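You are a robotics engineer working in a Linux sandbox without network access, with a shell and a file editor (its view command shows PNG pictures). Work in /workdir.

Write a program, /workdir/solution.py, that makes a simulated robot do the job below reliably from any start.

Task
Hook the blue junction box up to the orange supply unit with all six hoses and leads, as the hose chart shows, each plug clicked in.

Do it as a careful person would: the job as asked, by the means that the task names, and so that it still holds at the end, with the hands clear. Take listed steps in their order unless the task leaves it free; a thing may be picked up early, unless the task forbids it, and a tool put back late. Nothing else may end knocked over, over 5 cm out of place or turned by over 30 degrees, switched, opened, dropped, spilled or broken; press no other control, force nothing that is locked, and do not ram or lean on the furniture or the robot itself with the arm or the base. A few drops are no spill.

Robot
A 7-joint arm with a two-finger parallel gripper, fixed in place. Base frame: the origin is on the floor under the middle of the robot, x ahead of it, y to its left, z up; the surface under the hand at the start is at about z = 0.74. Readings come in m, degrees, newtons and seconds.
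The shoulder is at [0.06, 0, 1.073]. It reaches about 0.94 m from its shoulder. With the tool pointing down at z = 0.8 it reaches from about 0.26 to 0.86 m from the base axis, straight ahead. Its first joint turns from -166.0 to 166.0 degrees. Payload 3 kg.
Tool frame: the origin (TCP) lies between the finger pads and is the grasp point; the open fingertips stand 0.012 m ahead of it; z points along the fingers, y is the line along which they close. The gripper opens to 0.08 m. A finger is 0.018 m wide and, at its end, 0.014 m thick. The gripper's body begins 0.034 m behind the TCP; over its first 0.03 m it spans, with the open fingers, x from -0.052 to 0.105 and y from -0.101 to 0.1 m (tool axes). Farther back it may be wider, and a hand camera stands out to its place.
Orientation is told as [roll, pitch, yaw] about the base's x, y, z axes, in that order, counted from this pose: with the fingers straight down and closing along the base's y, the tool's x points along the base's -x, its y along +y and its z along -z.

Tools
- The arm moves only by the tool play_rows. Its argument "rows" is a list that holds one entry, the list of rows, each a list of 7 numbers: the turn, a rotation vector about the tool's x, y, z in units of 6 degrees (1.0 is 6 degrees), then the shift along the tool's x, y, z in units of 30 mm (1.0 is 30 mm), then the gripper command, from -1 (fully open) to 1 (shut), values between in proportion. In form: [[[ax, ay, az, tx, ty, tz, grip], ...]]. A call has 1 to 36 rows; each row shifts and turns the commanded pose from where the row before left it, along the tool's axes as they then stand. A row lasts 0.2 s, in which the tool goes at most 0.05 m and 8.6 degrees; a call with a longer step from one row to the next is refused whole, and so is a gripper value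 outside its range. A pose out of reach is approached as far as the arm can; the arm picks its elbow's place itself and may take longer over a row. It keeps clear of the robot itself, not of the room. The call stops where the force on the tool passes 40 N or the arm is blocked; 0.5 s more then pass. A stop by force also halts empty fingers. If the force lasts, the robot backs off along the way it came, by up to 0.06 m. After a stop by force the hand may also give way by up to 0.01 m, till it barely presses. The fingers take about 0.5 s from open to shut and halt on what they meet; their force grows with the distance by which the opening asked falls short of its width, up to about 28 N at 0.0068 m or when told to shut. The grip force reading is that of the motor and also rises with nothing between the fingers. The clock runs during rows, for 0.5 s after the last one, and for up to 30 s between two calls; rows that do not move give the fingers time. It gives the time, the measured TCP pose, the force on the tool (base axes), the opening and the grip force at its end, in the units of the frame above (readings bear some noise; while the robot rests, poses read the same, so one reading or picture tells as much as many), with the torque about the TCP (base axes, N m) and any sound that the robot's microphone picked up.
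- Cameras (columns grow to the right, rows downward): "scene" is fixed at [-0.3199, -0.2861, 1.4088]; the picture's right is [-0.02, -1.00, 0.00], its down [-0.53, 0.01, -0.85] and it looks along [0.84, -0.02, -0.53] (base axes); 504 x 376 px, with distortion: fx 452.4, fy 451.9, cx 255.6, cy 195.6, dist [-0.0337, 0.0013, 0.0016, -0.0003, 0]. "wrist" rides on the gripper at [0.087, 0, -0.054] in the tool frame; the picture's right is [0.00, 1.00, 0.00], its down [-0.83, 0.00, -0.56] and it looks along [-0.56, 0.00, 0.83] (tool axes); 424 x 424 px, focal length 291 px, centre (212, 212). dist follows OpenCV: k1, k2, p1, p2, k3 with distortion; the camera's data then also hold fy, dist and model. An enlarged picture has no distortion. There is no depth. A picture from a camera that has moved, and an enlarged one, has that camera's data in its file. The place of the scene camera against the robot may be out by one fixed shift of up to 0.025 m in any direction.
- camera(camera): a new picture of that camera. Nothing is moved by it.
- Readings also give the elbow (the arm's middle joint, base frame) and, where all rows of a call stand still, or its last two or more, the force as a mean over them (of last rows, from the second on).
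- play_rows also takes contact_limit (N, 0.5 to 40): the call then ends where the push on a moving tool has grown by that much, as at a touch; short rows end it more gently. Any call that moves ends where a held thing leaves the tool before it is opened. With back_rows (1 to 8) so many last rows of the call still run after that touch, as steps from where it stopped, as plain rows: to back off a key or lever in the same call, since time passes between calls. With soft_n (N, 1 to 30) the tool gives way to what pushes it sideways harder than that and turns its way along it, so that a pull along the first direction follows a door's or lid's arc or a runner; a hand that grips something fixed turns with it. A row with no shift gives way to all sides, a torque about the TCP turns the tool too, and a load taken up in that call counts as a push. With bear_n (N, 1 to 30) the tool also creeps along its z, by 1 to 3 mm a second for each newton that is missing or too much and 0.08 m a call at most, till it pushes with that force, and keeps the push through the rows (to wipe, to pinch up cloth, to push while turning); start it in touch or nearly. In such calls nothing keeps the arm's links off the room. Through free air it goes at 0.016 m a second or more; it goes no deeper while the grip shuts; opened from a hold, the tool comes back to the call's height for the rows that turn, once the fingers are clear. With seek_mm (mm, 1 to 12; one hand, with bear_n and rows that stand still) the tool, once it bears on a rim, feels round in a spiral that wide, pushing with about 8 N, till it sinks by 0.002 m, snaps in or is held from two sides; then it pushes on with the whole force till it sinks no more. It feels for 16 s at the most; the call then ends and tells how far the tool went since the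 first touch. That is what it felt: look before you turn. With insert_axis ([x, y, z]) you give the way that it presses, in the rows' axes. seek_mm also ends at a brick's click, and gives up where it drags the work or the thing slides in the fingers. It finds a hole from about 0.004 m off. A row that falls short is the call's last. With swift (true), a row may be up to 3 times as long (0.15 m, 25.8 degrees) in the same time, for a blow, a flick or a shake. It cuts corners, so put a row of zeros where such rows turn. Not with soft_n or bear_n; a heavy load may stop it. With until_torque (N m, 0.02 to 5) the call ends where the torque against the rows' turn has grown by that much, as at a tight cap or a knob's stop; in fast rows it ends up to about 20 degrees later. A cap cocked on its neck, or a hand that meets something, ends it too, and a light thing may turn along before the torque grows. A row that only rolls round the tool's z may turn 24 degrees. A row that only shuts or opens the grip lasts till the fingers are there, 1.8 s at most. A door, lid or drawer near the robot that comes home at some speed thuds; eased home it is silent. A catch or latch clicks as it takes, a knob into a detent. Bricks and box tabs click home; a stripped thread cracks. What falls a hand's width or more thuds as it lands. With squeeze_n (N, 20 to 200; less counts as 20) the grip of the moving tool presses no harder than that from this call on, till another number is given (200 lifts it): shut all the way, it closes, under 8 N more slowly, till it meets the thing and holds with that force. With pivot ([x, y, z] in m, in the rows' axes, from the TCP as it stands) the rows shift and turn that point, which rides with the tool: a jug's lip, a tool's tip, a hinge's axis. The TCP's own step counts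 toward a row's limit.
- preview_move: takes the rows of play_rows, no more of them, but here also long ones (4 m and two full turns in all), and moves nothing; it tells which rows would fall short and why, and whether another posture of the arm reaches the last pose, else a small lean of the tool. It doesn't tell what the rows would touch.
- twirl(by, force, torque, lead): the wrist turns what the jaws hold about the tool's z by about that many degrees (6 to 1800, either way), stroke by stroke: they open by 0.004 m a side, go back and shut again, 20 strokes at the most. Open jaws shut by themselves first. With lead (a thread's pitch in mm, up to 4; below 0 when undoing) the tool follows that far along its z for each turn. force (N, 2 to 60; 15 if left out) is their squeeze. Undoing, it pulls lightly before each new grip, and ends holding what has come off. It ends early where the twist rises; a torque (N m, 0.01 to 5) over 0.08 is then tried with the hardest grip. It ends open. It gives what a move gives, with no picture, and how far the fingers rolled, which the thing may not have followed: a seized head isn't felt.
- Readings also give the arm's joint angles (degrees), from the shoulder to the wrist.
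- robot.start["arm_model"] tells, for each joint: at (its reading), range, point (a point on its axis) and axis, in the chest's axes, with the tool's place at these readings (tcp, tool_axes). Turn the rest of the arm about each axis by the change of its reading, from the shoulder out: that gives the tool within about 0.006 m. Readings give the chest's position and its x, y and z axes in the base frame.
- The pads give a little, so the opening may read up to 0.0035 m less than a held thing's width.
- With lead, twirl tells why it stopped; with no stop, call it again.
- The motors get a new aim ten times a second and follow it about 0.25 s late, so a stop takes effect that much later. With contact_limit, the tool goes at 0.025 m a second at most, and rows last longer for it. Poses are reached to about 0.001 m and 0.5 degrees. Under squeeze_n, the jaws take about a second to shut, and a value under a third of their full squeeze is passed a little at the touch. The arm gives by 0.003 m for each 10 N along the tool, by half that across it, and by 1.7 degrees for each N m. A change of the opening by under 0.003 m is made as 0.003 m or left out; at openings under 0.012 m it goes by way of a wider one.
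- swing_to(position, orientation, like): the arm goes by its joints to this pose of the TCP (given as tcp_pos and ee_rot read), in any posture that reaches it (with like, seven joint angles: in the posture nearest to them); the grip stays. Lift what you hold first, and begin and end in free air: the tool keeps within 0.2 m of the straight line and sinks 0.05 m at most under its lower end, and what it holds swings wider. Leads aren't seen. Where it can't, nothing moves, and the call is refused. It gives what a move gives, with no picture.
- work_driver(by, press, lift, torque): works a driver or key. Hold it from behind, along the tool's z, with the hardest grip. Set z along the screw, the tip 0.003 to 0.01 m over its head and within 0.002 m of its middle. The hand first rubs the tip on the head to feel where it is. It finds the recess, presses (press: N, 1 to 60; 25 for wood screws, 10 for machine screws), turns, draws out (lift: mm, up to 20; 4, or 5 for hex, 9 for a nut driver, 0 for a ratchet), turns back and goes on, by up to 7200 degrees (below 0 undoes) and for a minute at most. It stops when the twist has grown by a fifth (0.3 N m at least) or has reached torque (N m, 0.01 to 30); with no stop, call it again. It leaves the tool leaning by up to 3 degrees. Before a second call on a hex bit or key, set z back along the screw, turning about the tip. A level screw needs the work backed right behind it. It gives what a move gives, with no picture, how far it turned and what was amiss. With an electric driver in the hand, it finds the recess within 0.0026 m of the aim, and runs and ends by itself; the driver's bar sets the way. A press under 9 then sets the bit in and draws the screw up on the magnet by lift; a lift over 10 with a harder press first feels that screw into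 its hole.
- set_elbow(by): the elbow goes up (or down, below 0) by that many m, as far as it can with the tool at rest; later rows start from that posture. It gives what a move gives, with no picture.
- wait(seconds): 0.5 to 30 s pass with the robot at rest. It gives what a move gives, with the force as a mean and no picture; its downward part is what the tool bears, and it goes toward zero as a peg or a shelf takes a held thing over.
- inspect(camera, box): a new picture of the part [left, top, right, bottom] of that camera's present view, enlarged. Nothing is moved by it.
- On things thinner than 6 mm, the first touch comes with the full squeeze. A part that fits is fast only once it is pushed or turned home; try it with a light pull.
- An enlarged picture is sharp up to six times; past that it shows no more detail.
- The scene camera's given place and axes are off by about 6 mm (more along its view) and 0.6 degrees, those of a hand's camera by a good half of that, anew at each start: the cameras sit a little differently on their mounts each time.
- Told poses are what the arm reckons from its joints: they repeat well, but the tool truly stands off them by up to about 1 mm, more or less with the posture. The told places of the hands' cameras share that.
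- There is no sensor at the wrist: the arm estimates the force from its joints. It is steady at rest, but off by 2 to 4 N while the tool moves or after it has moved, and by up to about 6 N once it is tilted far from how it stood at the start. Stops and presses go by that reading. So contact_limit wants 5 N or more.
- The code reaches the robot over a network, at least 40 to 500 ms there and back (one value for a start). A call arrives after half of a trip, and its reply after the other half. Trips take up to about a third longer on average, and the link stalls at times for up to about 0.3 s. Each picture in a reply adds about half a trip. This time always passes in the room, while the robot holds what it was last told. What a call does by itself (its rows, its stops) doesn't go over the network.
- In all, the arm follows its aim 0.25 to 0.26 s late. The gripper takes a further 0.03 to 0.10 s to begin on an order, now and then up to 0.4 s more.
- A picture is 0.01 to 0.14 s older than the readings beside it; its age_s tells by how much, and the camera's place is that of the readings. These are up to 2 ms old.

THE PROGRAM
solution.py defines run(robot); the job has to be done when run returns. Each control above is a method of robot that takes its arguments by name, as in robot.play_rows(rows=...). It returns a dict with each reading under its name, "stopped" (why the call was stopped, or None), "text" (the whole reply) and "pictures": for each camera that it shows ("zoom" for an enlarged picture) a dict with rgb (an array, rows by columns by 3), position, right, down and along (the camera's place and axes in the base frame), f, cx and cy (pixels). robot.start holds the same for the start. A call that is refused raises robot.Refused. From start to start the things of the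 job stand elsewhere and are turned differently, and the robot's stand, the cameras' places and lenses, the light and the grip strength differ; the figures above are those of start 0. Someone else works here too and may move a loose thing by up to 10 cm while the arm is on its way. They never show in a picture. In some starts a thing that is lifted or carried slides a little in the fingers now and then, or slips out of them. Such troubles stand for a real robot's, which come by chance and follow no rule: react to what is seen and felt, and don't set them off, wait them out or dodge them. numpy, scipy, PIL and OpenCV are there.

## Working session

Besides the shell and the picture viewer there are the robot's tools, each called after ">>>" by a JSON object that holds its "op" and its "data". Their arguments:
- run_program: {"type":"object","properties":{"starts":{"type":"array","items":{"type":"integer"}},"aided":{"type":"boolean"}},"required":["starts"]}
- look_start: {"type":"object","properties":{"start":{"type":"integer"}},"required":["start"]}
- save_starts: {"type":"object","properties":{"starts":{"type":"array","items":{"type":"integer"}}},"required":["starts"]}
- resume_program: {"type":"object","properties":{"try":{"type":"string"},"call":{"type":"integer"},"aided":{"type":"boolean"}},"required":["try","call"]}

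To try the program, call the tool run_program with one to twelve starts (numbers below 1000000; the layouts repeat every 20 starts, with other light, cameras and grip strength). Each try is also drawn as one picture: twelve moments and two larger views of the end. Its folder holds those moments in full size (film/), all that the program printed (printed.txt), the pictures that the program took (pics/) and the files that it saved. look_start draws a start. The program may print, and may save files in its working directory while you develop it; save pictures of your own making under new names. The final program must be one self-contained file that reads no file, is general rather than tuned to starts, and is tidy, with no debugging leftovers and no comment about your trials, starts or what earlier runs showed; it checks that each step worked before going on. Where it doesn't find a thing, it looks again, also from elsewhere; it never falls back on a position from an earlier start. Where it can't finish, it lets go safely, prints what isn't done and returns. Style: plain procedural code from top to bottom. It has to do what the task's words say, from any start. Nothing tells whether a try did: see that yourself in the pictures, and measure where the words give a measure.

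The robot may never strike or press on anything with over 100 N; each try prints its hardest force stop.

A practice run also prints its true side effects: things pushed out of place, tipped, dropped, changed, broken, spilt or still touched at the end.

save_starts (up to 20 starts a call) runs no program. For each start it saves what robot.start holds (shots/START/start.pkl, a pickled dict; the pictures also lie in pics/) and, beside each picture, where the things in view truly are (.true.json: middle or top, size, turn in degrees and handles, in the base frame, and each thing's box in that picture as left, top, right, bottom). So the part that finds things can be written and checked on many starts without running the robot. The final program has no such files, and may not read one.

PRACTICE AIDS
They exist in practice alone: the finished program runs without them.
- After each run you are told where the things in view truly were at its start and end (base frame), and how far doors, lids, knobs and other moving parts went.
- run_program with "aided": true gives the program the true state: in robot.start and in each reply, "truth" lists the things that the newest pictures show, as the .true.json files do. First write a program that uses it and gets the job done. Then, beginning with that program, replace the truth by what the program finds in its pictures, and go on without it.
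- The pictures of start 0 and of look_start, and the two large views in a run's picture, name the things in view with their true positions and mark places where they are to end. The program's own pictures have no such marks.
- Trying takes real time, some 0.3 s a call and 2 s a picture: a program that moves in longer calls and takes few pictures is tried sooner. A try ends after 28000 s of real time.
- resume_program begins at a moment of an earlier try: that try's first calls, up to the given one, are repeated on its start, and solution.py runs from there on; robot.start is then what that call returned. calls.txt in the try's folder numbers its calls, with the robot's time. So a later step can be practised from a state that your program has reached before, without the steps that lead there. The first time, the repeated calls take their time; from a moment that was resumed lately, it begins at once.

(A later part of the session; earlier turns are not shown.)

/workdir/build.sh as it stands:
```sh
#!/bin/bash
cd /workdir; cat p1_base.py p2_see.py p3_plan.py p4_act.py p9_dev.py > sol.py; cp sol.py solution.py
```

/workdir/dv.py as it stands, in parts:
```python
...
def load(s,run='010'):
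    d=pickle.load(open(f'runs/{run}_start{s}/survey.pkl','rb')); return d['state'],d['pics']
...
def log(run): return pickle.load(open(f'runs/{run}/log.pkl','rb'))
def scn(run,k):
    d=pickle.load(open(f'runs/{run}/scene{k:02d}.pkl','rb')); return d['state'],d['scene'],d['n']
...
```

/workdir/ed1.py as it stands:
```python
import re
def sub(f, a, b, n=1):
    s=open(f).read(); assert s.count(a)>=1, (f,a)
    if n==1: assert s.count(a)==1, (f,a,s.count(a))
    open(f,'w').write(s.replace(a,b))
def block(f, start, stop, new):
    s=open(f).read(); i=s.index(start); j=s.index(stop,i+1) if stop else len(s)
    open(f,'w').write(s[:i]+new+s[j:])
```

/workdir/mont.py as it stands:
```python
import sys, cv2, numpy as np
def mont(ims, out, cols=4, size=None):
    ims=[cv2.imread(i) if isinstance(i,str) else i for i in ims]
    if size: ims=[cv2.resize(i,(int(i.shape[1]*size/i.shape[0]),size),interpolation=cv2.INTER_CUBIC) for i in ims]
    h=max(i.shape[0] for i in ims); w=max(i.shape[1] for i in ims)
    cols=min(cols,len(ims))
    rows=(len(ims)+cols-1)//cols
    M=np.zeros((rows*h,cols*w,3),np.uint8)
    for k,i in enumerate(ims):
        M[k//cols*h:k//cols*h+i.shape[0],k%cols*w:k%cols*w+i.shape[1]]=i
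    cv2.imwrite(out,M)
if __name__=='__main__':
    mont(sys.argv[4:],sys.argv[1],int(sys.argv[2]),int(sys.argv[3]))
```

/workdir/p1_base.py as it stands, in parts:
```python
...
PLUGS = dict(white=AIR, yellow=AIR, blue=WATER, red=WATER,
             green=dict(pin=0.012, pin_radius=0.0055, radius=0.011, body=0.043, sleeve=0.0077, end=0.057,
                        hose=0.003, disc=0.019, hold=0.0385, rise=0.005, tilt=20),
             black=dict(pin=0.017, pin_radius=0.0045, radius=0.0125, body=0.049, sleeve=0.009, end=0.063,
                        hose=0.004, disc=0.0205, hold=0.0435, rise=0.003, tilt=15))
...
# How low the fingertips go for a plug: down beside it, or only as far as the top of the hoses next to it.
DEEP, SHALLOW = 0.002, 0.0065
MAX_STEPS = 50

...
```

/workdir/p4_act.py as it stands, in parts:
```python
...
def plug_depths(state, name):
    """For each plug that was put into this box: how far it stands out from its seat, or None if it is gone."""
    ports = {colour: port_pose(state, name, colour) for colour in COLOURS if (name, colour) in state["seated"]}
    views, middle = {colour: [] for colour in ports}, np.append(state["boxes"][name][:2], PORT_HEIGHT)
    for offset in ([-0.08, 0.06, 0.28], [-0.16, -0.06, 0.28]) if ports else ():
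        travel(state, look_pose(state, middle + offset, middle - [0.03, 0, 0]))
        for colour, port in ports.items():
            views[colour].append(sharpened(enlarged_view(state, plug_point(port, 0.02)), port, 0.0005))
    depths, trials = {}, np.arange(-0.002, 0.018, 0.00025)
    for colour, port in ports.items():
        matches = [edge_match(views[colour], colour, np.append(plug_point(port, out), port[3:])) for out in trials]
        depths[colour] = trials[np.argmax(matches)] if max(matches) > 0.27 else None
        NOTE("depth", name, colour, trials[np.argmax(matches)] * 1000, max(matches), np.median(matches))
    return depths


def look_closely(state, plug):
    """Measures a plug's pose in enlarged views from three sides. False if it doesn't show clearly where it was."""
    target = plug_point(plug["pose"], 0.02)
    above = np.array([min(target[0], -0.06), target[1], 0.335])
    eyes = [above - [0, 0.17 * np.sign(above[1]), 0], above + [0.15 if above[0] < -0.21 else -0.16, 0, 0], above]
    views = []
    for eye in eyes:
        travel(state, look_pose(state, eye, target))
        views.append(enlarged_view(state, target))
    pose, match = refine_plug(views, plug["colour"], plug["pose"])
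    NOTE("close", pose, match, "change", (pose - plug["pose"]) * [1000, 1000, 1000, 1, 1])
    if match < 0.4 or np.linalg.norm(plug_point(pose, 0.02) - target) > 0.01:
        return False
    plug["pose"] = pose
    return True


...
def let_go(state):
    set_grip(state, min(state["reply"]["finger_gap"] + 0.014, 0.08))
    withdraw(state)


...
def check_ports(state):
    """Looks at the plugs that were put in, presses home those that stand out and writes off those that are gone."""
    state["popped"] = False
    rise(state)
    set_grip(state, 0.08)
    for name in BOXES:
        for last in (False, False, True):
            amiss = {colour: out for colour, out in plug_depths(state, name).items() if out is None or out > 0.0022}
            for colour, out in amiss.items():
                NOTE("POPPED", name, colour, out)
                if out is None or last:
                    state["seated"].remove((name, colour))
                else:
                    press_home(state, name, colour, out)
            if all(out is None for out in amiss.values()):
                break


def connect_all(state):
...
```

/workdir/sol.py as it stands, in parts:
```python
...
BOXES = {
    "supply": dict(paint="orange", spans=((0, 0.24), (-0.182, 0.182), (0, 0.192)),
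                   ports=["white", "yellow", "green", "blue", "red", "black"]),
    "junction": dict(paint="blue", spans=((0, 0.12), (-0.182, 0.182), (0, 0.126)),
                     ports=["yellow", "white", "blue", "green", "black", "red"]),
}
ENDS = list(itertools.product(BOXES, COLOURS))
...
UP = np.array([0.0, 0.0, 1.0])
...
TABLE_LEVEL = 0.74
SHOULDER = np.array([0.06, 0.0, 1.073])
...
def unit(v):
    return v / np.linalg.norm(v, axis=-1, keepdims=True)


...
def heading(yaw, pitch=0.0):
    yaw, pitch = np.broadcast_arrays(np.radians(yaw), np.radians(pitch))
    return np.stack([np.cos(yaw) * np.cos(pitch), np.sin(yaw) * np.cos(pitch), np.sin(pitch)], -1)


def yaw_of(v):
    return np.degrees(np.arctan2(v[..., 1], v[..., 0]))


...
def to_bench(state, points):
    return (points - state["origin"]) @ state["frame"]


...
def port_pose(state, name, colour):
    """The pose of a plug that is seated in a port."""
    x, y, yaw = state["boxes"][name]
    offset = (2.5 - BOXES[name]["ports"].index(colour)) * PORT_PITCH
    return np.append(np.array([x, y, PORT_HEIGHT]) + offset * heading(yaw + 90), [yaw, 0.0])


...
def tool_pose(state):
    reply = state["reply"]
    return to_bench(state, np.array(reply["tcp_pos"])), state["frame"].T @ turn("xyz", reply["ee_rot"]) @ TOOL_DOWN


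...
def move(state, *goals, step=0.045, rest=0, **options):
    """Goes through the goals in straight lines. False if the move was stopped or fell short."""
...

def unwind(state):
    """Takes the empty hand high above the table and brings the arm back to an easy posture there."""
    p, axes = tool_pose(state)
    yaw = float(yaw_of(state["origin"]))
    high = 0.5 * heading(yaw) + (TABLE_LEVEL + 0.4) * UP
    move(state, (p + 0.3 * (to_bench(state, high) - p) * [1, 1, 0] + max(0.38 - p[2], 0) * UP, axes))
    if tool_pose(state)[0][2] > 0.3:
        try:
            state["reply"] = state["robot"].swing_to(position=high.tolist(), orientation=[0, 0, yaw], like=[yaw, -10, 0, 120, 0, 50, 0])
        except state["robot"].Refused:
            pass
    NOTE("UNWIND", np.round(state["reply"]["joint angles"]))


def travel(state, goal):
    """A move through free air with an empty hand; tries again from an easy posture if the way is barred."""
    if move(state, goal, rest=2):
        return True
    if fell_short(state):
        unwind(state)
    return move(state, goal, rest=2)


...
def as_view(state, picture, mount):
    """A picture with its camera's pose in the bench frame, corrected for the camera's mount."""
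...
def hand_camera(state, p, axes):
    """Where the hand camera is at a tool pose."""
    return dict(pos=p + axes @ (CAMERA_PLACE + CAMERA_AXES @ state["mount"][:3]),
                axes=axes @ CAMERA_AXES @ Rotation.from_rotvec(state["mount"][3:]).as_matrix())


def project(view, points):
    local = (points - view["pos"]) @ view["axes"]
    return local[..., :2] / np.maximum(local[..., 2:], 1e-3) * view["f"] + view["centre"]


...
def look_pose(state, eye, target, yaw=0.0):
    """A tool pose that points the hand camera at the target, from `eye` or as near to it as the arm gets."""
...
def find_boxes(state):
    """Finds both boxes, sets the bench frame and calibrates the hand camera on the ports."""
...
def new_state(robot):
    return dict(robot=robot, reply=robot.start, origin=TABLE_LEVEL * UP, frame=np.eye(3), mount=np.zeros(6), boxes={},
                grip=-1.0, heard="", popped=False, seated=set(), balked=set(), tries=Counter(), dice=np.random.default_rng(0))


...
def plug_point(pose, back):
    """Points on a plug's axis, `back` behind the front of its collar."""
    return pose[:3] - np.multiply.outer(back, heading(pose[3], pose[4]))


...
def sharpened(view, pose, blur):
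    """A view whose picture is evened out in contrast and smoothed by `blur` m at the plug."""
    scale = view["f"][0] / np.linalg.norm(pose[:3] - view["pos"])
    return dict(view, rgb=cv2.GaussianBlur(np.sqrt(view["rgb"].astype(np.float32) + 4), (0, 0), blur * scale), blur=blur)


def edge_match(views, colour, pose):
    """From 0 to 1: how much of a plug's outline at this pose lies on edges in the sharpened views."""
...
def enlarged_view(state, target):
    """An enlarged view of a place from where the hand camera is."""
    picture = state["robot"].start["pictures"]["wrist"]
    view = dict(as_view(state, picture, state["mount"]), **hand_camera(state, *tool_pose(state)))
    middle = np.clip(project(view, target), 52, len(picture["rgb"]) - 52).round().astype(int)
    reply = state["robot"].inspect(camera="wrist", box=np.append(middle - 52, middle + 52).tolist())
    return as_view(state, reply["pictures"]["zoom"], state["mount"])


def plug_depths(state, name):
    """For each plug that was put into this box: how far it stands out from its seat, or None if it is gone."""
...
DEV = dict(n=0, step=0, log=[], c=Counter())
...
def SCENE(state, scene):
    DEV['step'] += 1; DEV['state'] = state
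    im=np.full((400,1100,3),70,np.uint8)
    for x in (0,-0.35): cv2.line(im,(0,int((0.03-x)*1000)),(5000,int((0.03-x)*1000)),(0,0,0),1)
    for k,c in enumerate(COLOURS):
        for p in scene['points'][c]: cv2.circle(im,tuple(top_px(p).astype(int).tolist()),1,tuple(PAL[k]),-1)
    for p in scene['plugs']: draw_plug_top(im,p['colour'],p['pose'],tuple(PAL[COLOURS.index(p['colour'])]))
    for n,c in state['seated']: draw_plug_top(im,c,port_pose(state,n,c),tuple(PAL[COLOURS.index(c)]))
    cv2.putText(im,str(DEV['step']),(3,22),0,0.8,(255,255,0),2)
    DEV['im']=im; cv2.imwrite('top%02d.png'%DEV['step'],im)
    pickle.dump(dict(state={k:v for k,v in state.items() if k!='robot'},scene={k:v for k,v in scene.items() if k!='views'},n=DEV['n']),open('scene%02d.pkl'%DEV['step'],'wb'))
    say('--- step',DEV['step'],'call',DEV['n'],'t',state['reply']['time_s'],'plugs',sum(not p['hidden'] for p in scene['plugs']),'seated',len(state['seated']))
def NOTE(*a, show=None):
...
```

```bash
cd /workdir && cat > k4.py <<'E'
import sys,glob
from dv import *
np.set_printoptions(precision=1)
res={}
for f in sorted(glob.glob('runs/01[57]*/scene*.pkl')):
    if '118' in f or '116' in f: continue
    d=pickle.load(open(f,'rb')); st=d['state']; sc=d['scene']
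    for name,c in ENDS:
        line=plug_point(port_pose(st,name,c),np.arange(0.05,0.09,0.004))
        n=(cdist(sc['points'][c][:,:3],line).min(1)<0.012).sum()
        res.setdefault((c,(name,c) in st['seated']),[]).append(n)
for k in sorted(res): print(k,len(res[k]),np.percentile(res[k],[0,1,5,50,95,99,100]))
J=[]
for run in sorted(glob.glob('runs/017*')):
    if '118' in run: continue
    L=log(run[5:])
    for i,(n,k,r) in enumerate(L):
        if isinstance(r,dict) and 'joint angles' in r:
            j=np.array(r['joint angles']); z=r['tcp_pos'][2]-.74
            if z<0.15: J.append(j)
            for x in r:
                if 'reach' in x: print(run[-3:],i,'gap',r['finger_gap'],'z %.2f'%z,'r %.2f'%np.hypot(*r['tcp_pos'][:2]),j.round().astype(int),str(r[x])[13:45])
print(np.percentile(J,[0,1,5,50,95,99,100],axis=0).T)
E
python3 k4.py
```

```text
('black', False) 832 [0. 0. 0. 0. 0. 0. 0.]
('black', True) 286 [ 0.  0.  0. 10. 20. 25. 35.]
('blue', False) 1086 [0. 0. 0. 0. 0. 0. 0.]
('blue', True) 32 [35.  36.9 41.  48.5 59.8 64.1 65. ]
('green', False) 419 [0. 0. 0. 0. 0. 0. 4.]
('green', True) 699 [ 0.  9. 13. 18. 27. 34. 35.]
('red', False) 512 [0. 0. 0. 0. 0. 0. 0.]
('red', True) 606 [ 0.   0.2 14.  18.  37.  40.  43. ]
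('white', False) 603 [0. 0. 0. 0. 0. 0. 0.]
('white', True) 515 [ 0.   0.  13.  21.  35.  50.7 60. ]
('yellow', False) 971 [0. 0. 0. 0. 0. 0. 0.]
('yellow', True) 147 [ 0.   5.6 16.  23.  54.  69.6 71. ]
112 188 gap 0.08 z 0.25 r 0.71 [164 -74 -94  70 -47 102  69]  joint 1 at its end (1 is at the
112 215 gap 0.0796 z 0.25 r 0.71 [164 -76 -92  70 -48 103  69]  joint 1 at its end (1 is at the
113 498 gap 0.0796 z 0.26 r 0.43 [ 164   45 -116  147   42   69  -28]  the arm would meet the robot's 
113 499 gap 0.0796 z 0.26 r 0.43 [ 164   46 -117  147   42   70  -28]  the arm would meet the robot's 
113 500 gap 0.0796 z 0.26 r 0.43 [ 164   46 -117  147   42   70  -28]  the arm would meet the robot's 
113 502 gap 0.0796 z 0.26 r 0.43 [ 164   46 -117  147   42   70  -28]  the arm would meet the robot's 
113 503 gap 0.0796 z 0.26 r 0.43 [ 164   46 -117  147   42   70  -28]  the arm would meet the robot's 
113 504 gap 0.0796 z 0.26 r 0.43 [ 164   46 -117  147   42   70  -28]  the arm would meet the robot's 
113 537 gap 0.08 z 0.26 r 0.43 [ 164   46 -116  147   42   70  -28]  the arm would meet the robot's 
113 538 gap 0.08 z 0.27 r 0.43 [ 164   46 -116  146   42   71  -27]  the arm would meet the robot's 
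113 539 gap 0.08 z 0.27 r 0.43 [ 164   46 -116  146   42   71  -27]  the arm would meet the robot's 
113 541 gap 0.08 z 0.27 r 0.43 [ 164   46 -116  146   42   71  -27]  the arm would meet the robot's 
113 542 gap 0.08 z 0.27 r 0.43 [ 164   46 -117  146   41   72  -27]  the arm would meet the robot's 
113 543 gap 0.08 z 0.27 r 0.43 [ 164   46 -117  146   41   72  -27]  the arm would meet the robot's 
113 574 gap 0.08 z 0.26 r 0.43 [ 164   46 -116  147   42   70  -28]  the arm would meet the robot's 
113 575 gap 0.08 z 0.26 r 0.43 [ 163   46 -116  147   42   70  -28]  the arm would meet the robot's 
113 576 gap 0.08 z 0.26 r 0.43 [ 163   46 -116  147   42   70  -28]  the arm would meet the robot's 
113 578 gap 0.08 z 0.26 r 0.43 [ 163   46 -116  147   42   70  -28]  the arm would meet the robot's 
113 579 gap 0.08 z 0.26 r 0.43 [ 163   46 -116  147   42   70  -28]  the arm would meet the robot's 
113 580 gap 0.08 z 0.26 r 0.43 [ 163   46 -116  147   42   70  -28]  the arm would meet the robot's 
114 61 gap 0.0797 z 0.25 r 0.76 [164 -81 -90  84 -53  72 100] 8: joint 1 at its end (1 is at t
115 197 gap 0.0801 z 0.24 r 0.67 [-164  -76   92   76   46  107  -64]  joint 1 at its end (1 is at the
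116 861 gap 0.0798 z 0.25 r 0.80 [-132  -73  118   26   81  108   39]  the arm is stretched; short by 
123 245 gap 0.0799 z 0.24 r 0.68 [-164  -73   96   70   46  108  -57]  joint 1 at its end (1 is at the
[[-161.4 -143.  -128.2  -84.3   60.   115.3  129.5]
 [ -89.4  -87.   -84.5  -67.4   51.6   63.2   71.1]
 [ -93.3  -52.6  -32.4  108.5  129.8  141.4  147.3]
 [  54.2   66.4   79.4  116.5  145.4  157.9  162.9]
 [-103.7  -61.8  -42.9   80.   109.5  115.6  129.7]
 [ -12.7   -3.4    4.2   45.7   68.9   73.1   80.3]
 [-207.6 -147.4 -122.6  -19.2  100.2  118.5  119.9]]
```

```bash
cd /workdir && cat > ed2.py <<'E'
from ed1 import *
f='p1_base.py'
block(f,'def unwind(','def travel(','''def unwind(state):
    """Takes the empty hand high above the table and brings the arm back to an easy posture there.
    If the hand can't rise straight, the whole arm is raised about the shoulder."""
    yaw, shoulder = float(yaw_of(state["origin"])), to_bench(state, SHOULDER)
    high = 0.5 * heading(yaw) + (TABLE_LEVEL + 0.4) * UP
    p, axes = tool_pose(state)
    move(state, (p + 0.3 * (to_bench(state, high) - p) * [1, 1, 0] + max(0.38 - p[2], 0) * UP, axes))
    p, axes = tool_pose(state)
    if p[2] < 0.3:
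        lift = unit(np.cross(p - shoulder, UP)) * (0.36 - p[2]) / np.linalg.norm(p - shoulder)
        arcs = Rotation.from_rotvec(np.outer(np.linspace(0.1, 1, 10), lift)).as_matrix()
        move(state, *[(shoulder + arc @ (p - shoulder), arc @ axes) for arc in arcs])
    NOTE("UNWIND", tool_pose(state)[0], np.round(state["reply"]["joint angles"]))
    try:
        state["reply"] = state["robot"].swing_to(position=high.tolist(), orientation=[0, 0, yaw], like=[yaw, -10, 0, 120, 0, 50, 0])
    except state["robot"].Refused:
        pass


''')
sub(f,'''popped=False, seated=set(), balked=set(), tries=Counter(), dice=np.random.default_rng(0))''','''popped=False, seated=set(), balked=set(), tries=Counter(), dice=np.random.default_rng(0),
                sample=robot.start["pictures"]["wrist"])''')
f='p4_act.py'
sub(f,'''    picture = state["robot"].start["pictures"]["wrist"]
    view = dict(as_view(state, picture, state["mount"]), **hand_camera(state, *tool_pose(state)))
    middle = np.clip(project(view, target), 52, len(picture["rgb"]) - 52).round().astype(int)
''','''    view = dict(as_view(state, state["sample"], state["mount"]), **hand_camera(state, *tool_pose(state)))
    middle = np.clip(project(view, target), 52, len(view["rgb"]) - 52).round().astype(int)
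''')
sub('p9_dev.py',"if k!='robot'}","if k not in ('robot','sample')}")
E
python3 ed2.py && ./build.sh && cat > res.py <<'E'
# res.py RUN STEP BODYFILE : solution.py = sol.py + state of that step + body (defines go(state))
import sys,pickle,base64
run,step,body=sys.argv[1:4]
d=pickle.load(open(f'runs/{run}/scene{int(step):02d}.pkl','rb')); st=d['state']; st.pop('reply'); st.setdefault('popped',False)
L=pickle.load(open(f'runs/{run}/log.pkl','rb')); pic=dict(L[0][2]['pictures']['wrist']); pic['rgb']=None; st['sample']=pic
open('solution.py','w').write(open('sol.py').read()+'\n'+open(body).read()+f'''
import base64
def _run(robot):
    state=pickle.loads(base64.b64decode({base64.b64encode(pickle.dumps(st))!r}))
    state['sample']['rgb']=np.zeros((424,424,3),np.uint8)
    state.update(robot=robot,reply=robot.start); DEV['state']=state
    state['grip']=float(np.clip(1-robot.start['finger_gap']/0.04,-1,1))
    go(state)
''')
print('call',d['n'])
E
cat > x2.py <<'E'
def go(state):
    unwind(state); print(tool_pose(state)[0], state['reply']['joint angles'], state['reply']['stopped'])
    real=set(state['seated']); state['seated']=set(ENDS)
    for name in BOXES: plug_depths(state,name)
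    print(real)
E
python3 res.py 017_start118 11 x2.py
```

```text
call 306
```

>>> {"op": "resume_program", "data": {"try": "017_start118", "call": 320, "aided": true}}

```text
start 118: the program ran to its end; ended at 781 s after 31 calls; force stops 0; side effects: none; picture: runs/018_start118/film.png
truly, at the start (base frame, m): white air hose middle [0.349, 0.533, 0.748]; white plug middle [0.192, 0.777, 0.748], turned 31.0 degrees; white plug middle [0.501, 0.288, 0.749], turned 17.0 degrees; yellow gas hose middle [0.243, 0.333, 0.744]; yellow plug middle [0.031, 0.532, 0.748], turned 47.0 degrees; yellow plug middle [0.455, 0.133, 0.748], turned 47.0 degrees; green control lead middle [0.481, 0.48, 0.744]; green plug middle [0.288, 0.699, 0.75], turned 36.0 degrees; green plug middle [0.69, 0.278, 0.75], turned 47.0 degrees; blue water hose middle [0.296, 0.367, 0.744]; blue plug middle [0.09, 0.573, 0.748], turned 45.0 degrees; blue plug middle [0.502, 0.161, 0.748], turned 45.0 degrees; red water hose middle [0.449, 0.404, 0.748]; red plug middle [0.232, 0.598, 0.748], turned 48.0 degrees; red plug middle [0.662, 0.207, 0.748], turned -133.0 degrees; black welding lead middle [0.329, 0.4, 0.745]
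truly, at the end (base frame, m): white air hose middle [0.311, 0.541, 0.768]; white plug middle [0.22, 0.764, 0.795], turned 136.0 degrees; white plug middle [0.534, 0.45, 0.795], turned 133.0 degrees; yellow gas hose middle [0.243, 0.333, 0.744]; yellow plug middle [0.031, 0.532, 0.748], turned 47.0 degrees; yellow plug middle [0.455, 0.133, 0.748], turned 47.0 degrees; green control lead middle [0.392, 0.463, 0.774]; green plug middle [0.297, 0.682, 0.795], turned 136.0 degrees; green plug middle [0.612, 0.368, 0.795], turned 134.0 degrees; blue water hose middle [0.296, 0.367, 0.744]; blue plug middle [0.09, 0.573, 0.748], turned 45.0 degrees; blue plug middle [0.502, 0.161, 0.748], turned 45.0 degrees; red water hose middle [0.415, 0.312, 0.749]; red plug middle [0.316, 0.535, 0.75], turned 151.0 degrees; red plug middle [0.636, 0.127, 0.748], turned 47.0 degrees; black welding lead middle [0.329, 0.399, 0.745]
[-0.216 -0.015  0.399] [50.1, -17.1, 4.1, 126.8, 1.2, 70.4, 4.8] None
{('supply', 'green'), ('junction', 'green'), ('supply', 'white'), ('junction', 'white')}
real 20 steps 0 {'UNWIND': 1}
```

```bash
cd /workdir && grep -e UNWIND -e depth runs/018_start118/notes.txt; cat > k5.py <<'E'
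import sys,glob
from dv import *
np.set_printoptions(precision=2)
def checks(run,st):
    L=log(run); out={}
    for i,(n,k,r) in enumerate(L):
        if n=='inspect' and (L[i-1][0]=='inspect' or i+1<len(L) and L[i+1][0]=='inspect'):
            v=as_view(st,r['pictures']['zoom'],st['mount'])
            e=min(ENDS,key=lambda e:np.linalg.norm(project(v,plug_point(port_pose(st,*e),0.02))-len(v['rgb'])/2))
            out.setdefault(e,[]).append(v)
    return out
res=[];ims=[]
for run in ['018_start118']+[r[5:] for r in sorted(glob.glob('runs/017*')) if '118' not in r]:
    st=scn(run.replace('018','017'),1)[0]
    for e,vs in checks(run,st).items():
        port=port_pose(st,*e); sh=[sharpened(v,port,0.0005) for v in vs[:2]]
        ds=np.arange(-0.002,0.018,0.00025)
        m=np.array([edge_match(sh,e[1],np.append(plug_point(port,x),port[3:])) for x in ds])
        best=np.append(plug_point(port,ds[m.argmax()]),port[3:])
        side=np.mean([edge_match(sh,e[1],best+[-0.003,y,0,0,0]) for y in (-0.004,0.004)])
        empty=run[:3]=='018' and e[1] not in ('green','white')
        res.append((empty,m.max(),m.max()/np.median(m),m.max()/side,e,run))
        if m.max()<0.31 and not empty: ims+=[v['rgb'][:,:,::-1] for v in vs[:2]]
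for em in (True,False):
    a=np.array([r[1:4] for r in res if r[0]==em]); print(em,len(a)); print(np.percentile(a,[0,5,50,95,100],axis=0).T)
mont(ims[:12],'v/m.png',6,230)
E
python3 k5.py
```

```text
  UNWIND [-0.163  0.108  0.356] [ -95.   -5.  152.  110. -150.  -33.  116.]
  depth supply green -0.75 0.3992 0.2036
  depth supply red 4.5 0.1473 0.0961
  depth supply white -1 0.3204 0.1952
  depth supply black 5.75 0.09456 0.06522
  depth supply blue 4.25 0.1138 0.07183
  depth supply yellow 2.25 0.1152 0.08509
  depth junction green -0.75 0.4321 0.2331
  depth junction red 3.25 0.1077 0.06251
  depth junction white -0.5 0.3298 0.1852
  depth junction black 5.5 0.1442 0.1028
  depth junction blue 3.5 0.1048 0.06528
  depth junction yellow 2 0.09029 0.07501
True 8
[[0.09 0.09 0.11 0.15 0.15]
 [1.2  1.26 1.49 1.68 1.72]
 [1.37 1.41 1.91 2.02 2.05]]
False 136
[[0.27 0.32 0.5  0.57 0.6 ]
 [1.44 1.62 1.86 2.05 2.2 ]
 [1.5  1.86 2.94 3.52 3.76]]
```

```bash
cd /workdir && cat > ed2.py <<'E'
from ed1 import *
f='p4_act.py'
sub(f,'max(matches) > 0.27','max(matches) > 0.2')
sub(f,'out > 0.0022}','out > 0.0019}')
E
python3 ed2.py; ./build.sh; for s in 114 119 121 115; do echo == $s; grep -B9 FAILED runs/017_start$s/notes.txt | grep -v -e '^  hose' -e plans -e connect | cut -c1-170; done
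```

```text
== 114
  grasp 0.0155 0.03 25 0.03256 0.0065 [-32.769   0.482  13.572]
  touch 0.01289 [-1.5, 0.2, 1.1] 0.0155 
  seek [ 4.616 -1.908  0.067] [-3.8, 0.1, -0.2] snap
--- step 10 call 293 t 549.5 plugs 8 seated 4
  target supply white [-0.193  0.251  0.009 98.801  0.   ]
  close [-0.193  0.25   0.008 98.024  0.56 ] 0.55 change [ 0.776 -0.905 -1.066 -0.777  0.56 ]
  down [0.529 0.517 1.131] [-0.1, 0.8, 3.2] 0.0305
  FAILED
--
  target supply white [-0.146  0.281  0.009 72.897  0.   ]
  close [-0.145  0.28   0.007 71.406  0.115] 0.5533 change [ 1.02  -1.223 -1.733 -1.491  0.115]
  down [0.015 0.605 0.354] [-1.5, 3.1, 1.4] 0.0304
  grasp 0.0154 0.03 25 0.03256 0.0065 [-31.97    0.179  14.336]
  touch 0.01263 [-0.4, 0.9, 0.2] 0.0154 
  seek [-10.536   6.487  -2.297] [-6.9, -0.5, -0.8] 
  seek [-10.038  12.587  -0.897] [-9.3, 0.5, -3.6] 
  FAILED
== 119
  grasp 0.0165 0.023 25 0.03256 0.002 [-32.268  -0.144   8.082]
  touch 0.01104 [0.1, 1.6, -0.5] 0.016 
  seek [ 2.954 -1.681 -0.011] [-2.9, 0.6, 0.9] snap
--- step 12 call 325 t 608.1 plugs 8 seated 4
  target supply red [-0.178  0.221  0.009 92.876  0.   ]
  close [-0.178  0.221  0.01  92.415  1.856] 0.5777 change [ 0.153 -0.286  0.742 -0.462  1.856]
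  down [1.252 0.434 2.04 ] [0.1, -0.4, 5.4] 0.0302
  FAILED
== 121
  target supply red [ -0.146   0.2     0.009 110.122   0.   ]
  close [ -0.145   0.2     0.007 109.328  -1.42 ] 0.5758 change [ 0.657  0.02  -1.855 -0.795 -1.42 ]
  down [-0.888  0.015  0.644] [0.0, -0.3, 2.5] 0.0298
  grasp 0.0154 0.03 25 0.03256 0.0065 [-32.424   0.833  13.799]
  touch 0.01473 [-0.3, -0.1, 0.3] 0.0154 
  seek [-13.73    6.958  -1.256] [-6.2, -0.1, -0.2] 
  seek [-13.531  13.158  -0.256] [-8.2, -1.3, -3.7] 
  FAILED
--
  grasp 0.0156 0.026 25 0.03256 0.002 [-32.04    0.031   9.308]
  touch 0.005567 [1.3, 1.0, 0.0] 0.0156 
  push [ 0.232  0.661 -0.165] [-1.3, 0.7, 0.4] snap
--- step 15 call 425 t 895.8 plugs 7 seated 5
  target junction white [ -0.186  -0.166   0.009 269.847   0.   ]
  close [ -0.186  -0.165   0.007 269.846  -0.148] 0.5776 change [ 0.753  0.877 -1.73  -0.002 -0.148]
  down [0.564 0.034 0.671] [0.4, -3.4, 1.9] 0.0304
  FAILED
== 115
  pinch 0.0053
--- step 22 call 632 t 1151.7 plugs 2 seated 10
  target junction blue [ -0.273  -0.22    0.009 276.16    0.   ]
  close [ -0.273  -0.22    0.009 276.856   0.033] 0.5907 change [0.182 0.042 0.481 0.696 0.033]
  down [ 0.337 -0.29  -0.04 ] [-0.8, 0.6, 1.8] 0.0303
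  grasp 0.0158 0.03 25 0.03256 0.002 [-32.235   0.3     7.178]
  STOP 645 play_rows stopped in row 4: the held thing left the tool; the commanded pose is now the me [0.1, 0.9, -0.3]
  FAILED
```

```bash
cd /workdir && cat > ed2.py <<'E'
from ed1 import *
sub('p1_base.py','DEEP, SHALLOW = 0.002, 0.0065\nMAX_STEPS = 50','DEEP, SHALLOW = 0.002, 0.0055\nMAX_STEPS = 70')
sub('p4_act.py','''    plug["pose"] = pose
    return True
''','''    height = plug_point(pose, 0.025)[2] - PLUGS[plug["colour"]]["radius"] + 0.0006
    plug["pose"] = pose - [0, 0, height * (height < 0.002), 0, 0]
    return True
''')
E
python3 ed2.py; ./build.sh; ls v | head -40; ls pics | head; python3 - <<'E'
import json,glob
d=json.load(open(sorted(glob.glob('shots/0/pics/*scene*.true.json'))[0]))
for t in d['things']: print(t['name'],t.get('centre'),t.get('size'),t.get('box'))
E
```

```text
e1.txt
m.png
notes.txt
scene01.pkl
scene02.pkl
scene03.pkl
scene04.pkl
scene05.pkl
scene06.pkl
scene07.pkl
scene08.pkl
scene09.pkl
scene10.pkl
scenes0.png
scenes12.png
scenes18.png
scenes6.png
top01.png
top02.png
top03.png
top04.png
top05.png
top06.png
top07.png
top08.png
top09.png
top10.png
w.png
white air hose [0.481, -0.281, 0.744] None [160, 209, 348, 295]
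white plug [0.655, -0.047, 0.748] [0.018, 0.018, 0.066] [142, 201, 161, 212]
white plug [0.308, -0.515, 0.748] [0.018, 0.018, 0.066] [346, 293, 379, 311]
yellow gas hose [0.477, -0.045, 0.744] None [82, 204, 212, 312]
yellow plug [0.689, 0.155, 0.748] [0.018, 0.018, 0.066] [70, 195, 84, 207]
yellow plug [0.267, -0.246, 0.748] [0.018, 0.018, 0.066] [211, 310, 237, 333]
green control lead [0.596, -0.318, 0.746] None [189, 179, 344, 267]
green plug [0.795, -0.107, 0.756] [0.022, 0.022, 0.068] [171, 170, 190, 182]
green plug [0.386, -0.52, 0.75] [0.022, 0.022, 0.068] [342, 264, 372, 284]
blue water hose [0.473, -0.119, 0.744] None [108, 206, 254, 312]
blue plug [0.679, 0.087, 0.748] [0.018, 0.018, 0.067] [94, 197, 110, 208]
blue plug [0.267, -0.326, 0.748] [0.018, 0.018, 0.067] [252, 309, 281, 331]
red water hose [0.651, -0.217, 0.744] None [166, 168, 285, 257]
red plug [0.883, -0.04, 0.748] [0.018, 0.018, 0.067] [157, 159, 168, 169]
red plug [0.42, -0.396, 0.748] [0.018, 0.018, 0.067] [284, 255, 308, 273]
black welding lead [0.506, -0.152, 0.745] None [123, 197, 270, 297]
```

View /workdir/runs/017_start117/film.png

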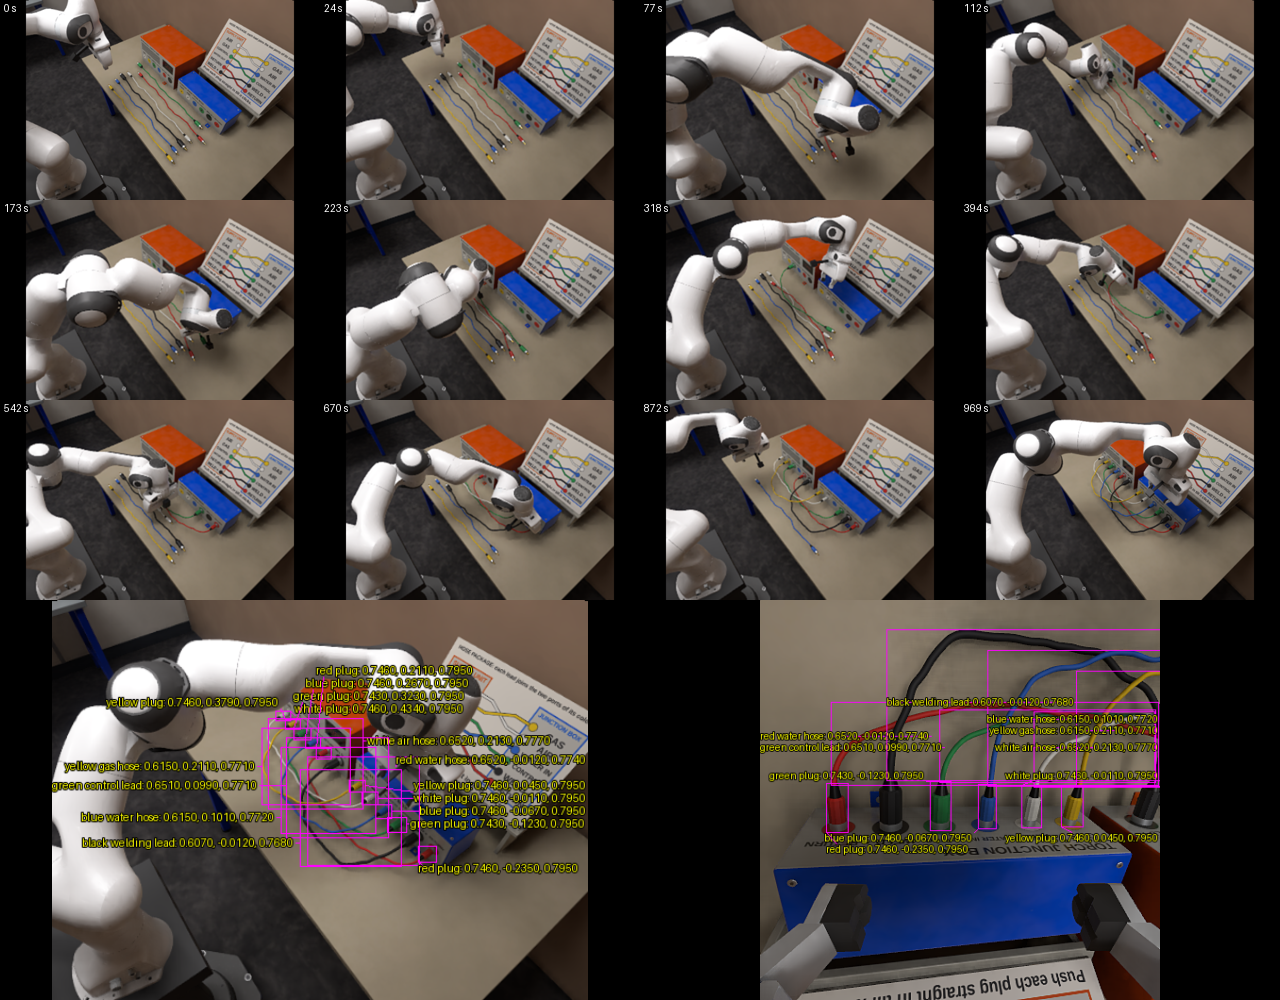

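```bash
cd /workdir && cat > x3.py <<'E'
def _run(robot):
    state=new_state(robot); find_boxes(state); DEV['state']=state
    travel(state,look_pose(state,np.array([-0.2,-0.2,0.42]),np.array([0.25,-0.22,0.2])))
    p=robot.inspect(camera='wrist',box=[62,62,362,362])['pictures']['zoom']['rgb']
    cv2.imwrite('chart.png',np.asarray(p,np.uint8)[:,:,::-1])
E
cat sol.py x3.py > solution.py
```

```text
(no output)
```

>>> {"op": "run_program", "data": {"starts": [117], "aided": true}}

```text
start 117: the program ran to its end; ended at 25 s after 18 calls; force stops 0; side effects: none; picture: runs/019_start117/film.png
truly, at the start (base frame, m): white air hose middle [0.613, 0.1, 0.744]; white plug middle [0.613, 0.391, 0.748], turned 0.0 degrees; white plug middle [0.613, -0.191, 0.748], turned 0.0 degrees; yellow gas hose middle [0.467, 0.069, 0.744]; yellow plug middle [0.459, 0.36, 0.748], turned 1.0 degrees; yellow plug middle [0.474, -0.222, 0.748], turned 1.0 degrees; green control lead middle [0.715, 0.132, 0.744]; green plug middle [0.716, 0.424, 0.75], turned 0.0 degrees; green plug middle [0.714, -0.16, 0.75], turned 0.0 degrees; blue water hose middle [0.518, 0.092, 0.744]; blue plug middle [0.518, 0.383, 0.748], turned 0.0 degrees; blue plug middle [0.519, -0.2, 0.748], turned 0.0 degrees; red water hose middle [0.668, 0.054, 0.744]; red plug middle [0.669, 0.346, 0.748], turned 0.0 degrees; red plug middle [0.665, -0.237, 0.748], turned 0.0 degrees; black welding lead middle [0.565, 0.1, 0.745]
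truly, at the end (base frame, m): white air hose middle [0.613, 0.1, 0.744]; white plug middle [0.613, 0.391, 0.748], turned 0.0 degrees; white plug middle [0.613, -0.191, 0.748], turned 0.0 degrees; yellow gas hose middle [0.467, 0.069, 0.744]; yellow plug middle [0.459, 0.36, 0.748], turned 1.0 degrees; yellow plug middle [0.474, -0.222, 0.748], turned 1.0 degrees; green control lead middle [0.715, 0.132, 0.744]; green plug middle [0.716, 0.424, 0.75], turned 0.0 degrees; green plug middle [0.714, -0.16, 0.75], turned 0.0 degrees; blue water hose middle [0.518, 0.092, 0.744]; blue plug middle [0.518, 0.383, 0.748], turned 0.0 degrees; blue plug middle [0.519, -0.2, 0.748], turned 0.0 degrees; red water hose middle [0.668, 0.054, 0.744]; red plug middle [0.669, 0.346, 0.748], turned 0.0 degrees; red plug middle [0.665, -0.237, 0.748], turned 0.0 degrees; black welding lead middle [0.565, 0.1, 0.745]
real 12 steps 0 {}
```

```bash
cd /workdir && ./build.sh; cp runs/019_start117/chart.png v/m.png
```

```text
(no output)
```

View /workdir/v/m.png

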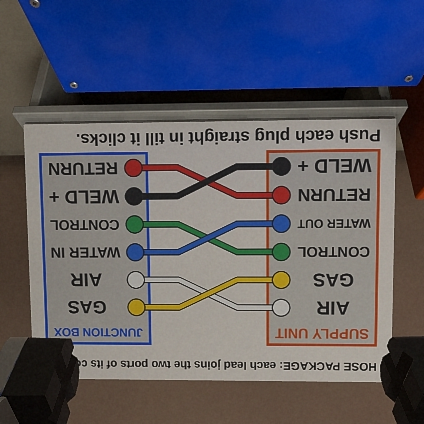

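```bash
cd /workdir && cat > ed2.py <<'E'
from ed1 import *
block('p4_act.py','def run(robot)',None,'''def run(robot):
    state = new_state(robot)
    try:
        if find_boxes(state):
            connect_all(state)
        else:
            print("The two boxes were not found.")
    except robot.Refused as refusal:
        print("The robot refused a move:", refusal)
        let_go(state)
    unwind(state)
    missing = [f"{colour} plug at the {name} box" for name, colour in ENDS if (name, colour) not in state["seated"]]
    print("Not connected: " + ", ".join(missing) if missing else "All six hoses are connected at both ends.")
''')
E
python3 ed2.py; ./build.sh
```

```text
(no output)
```

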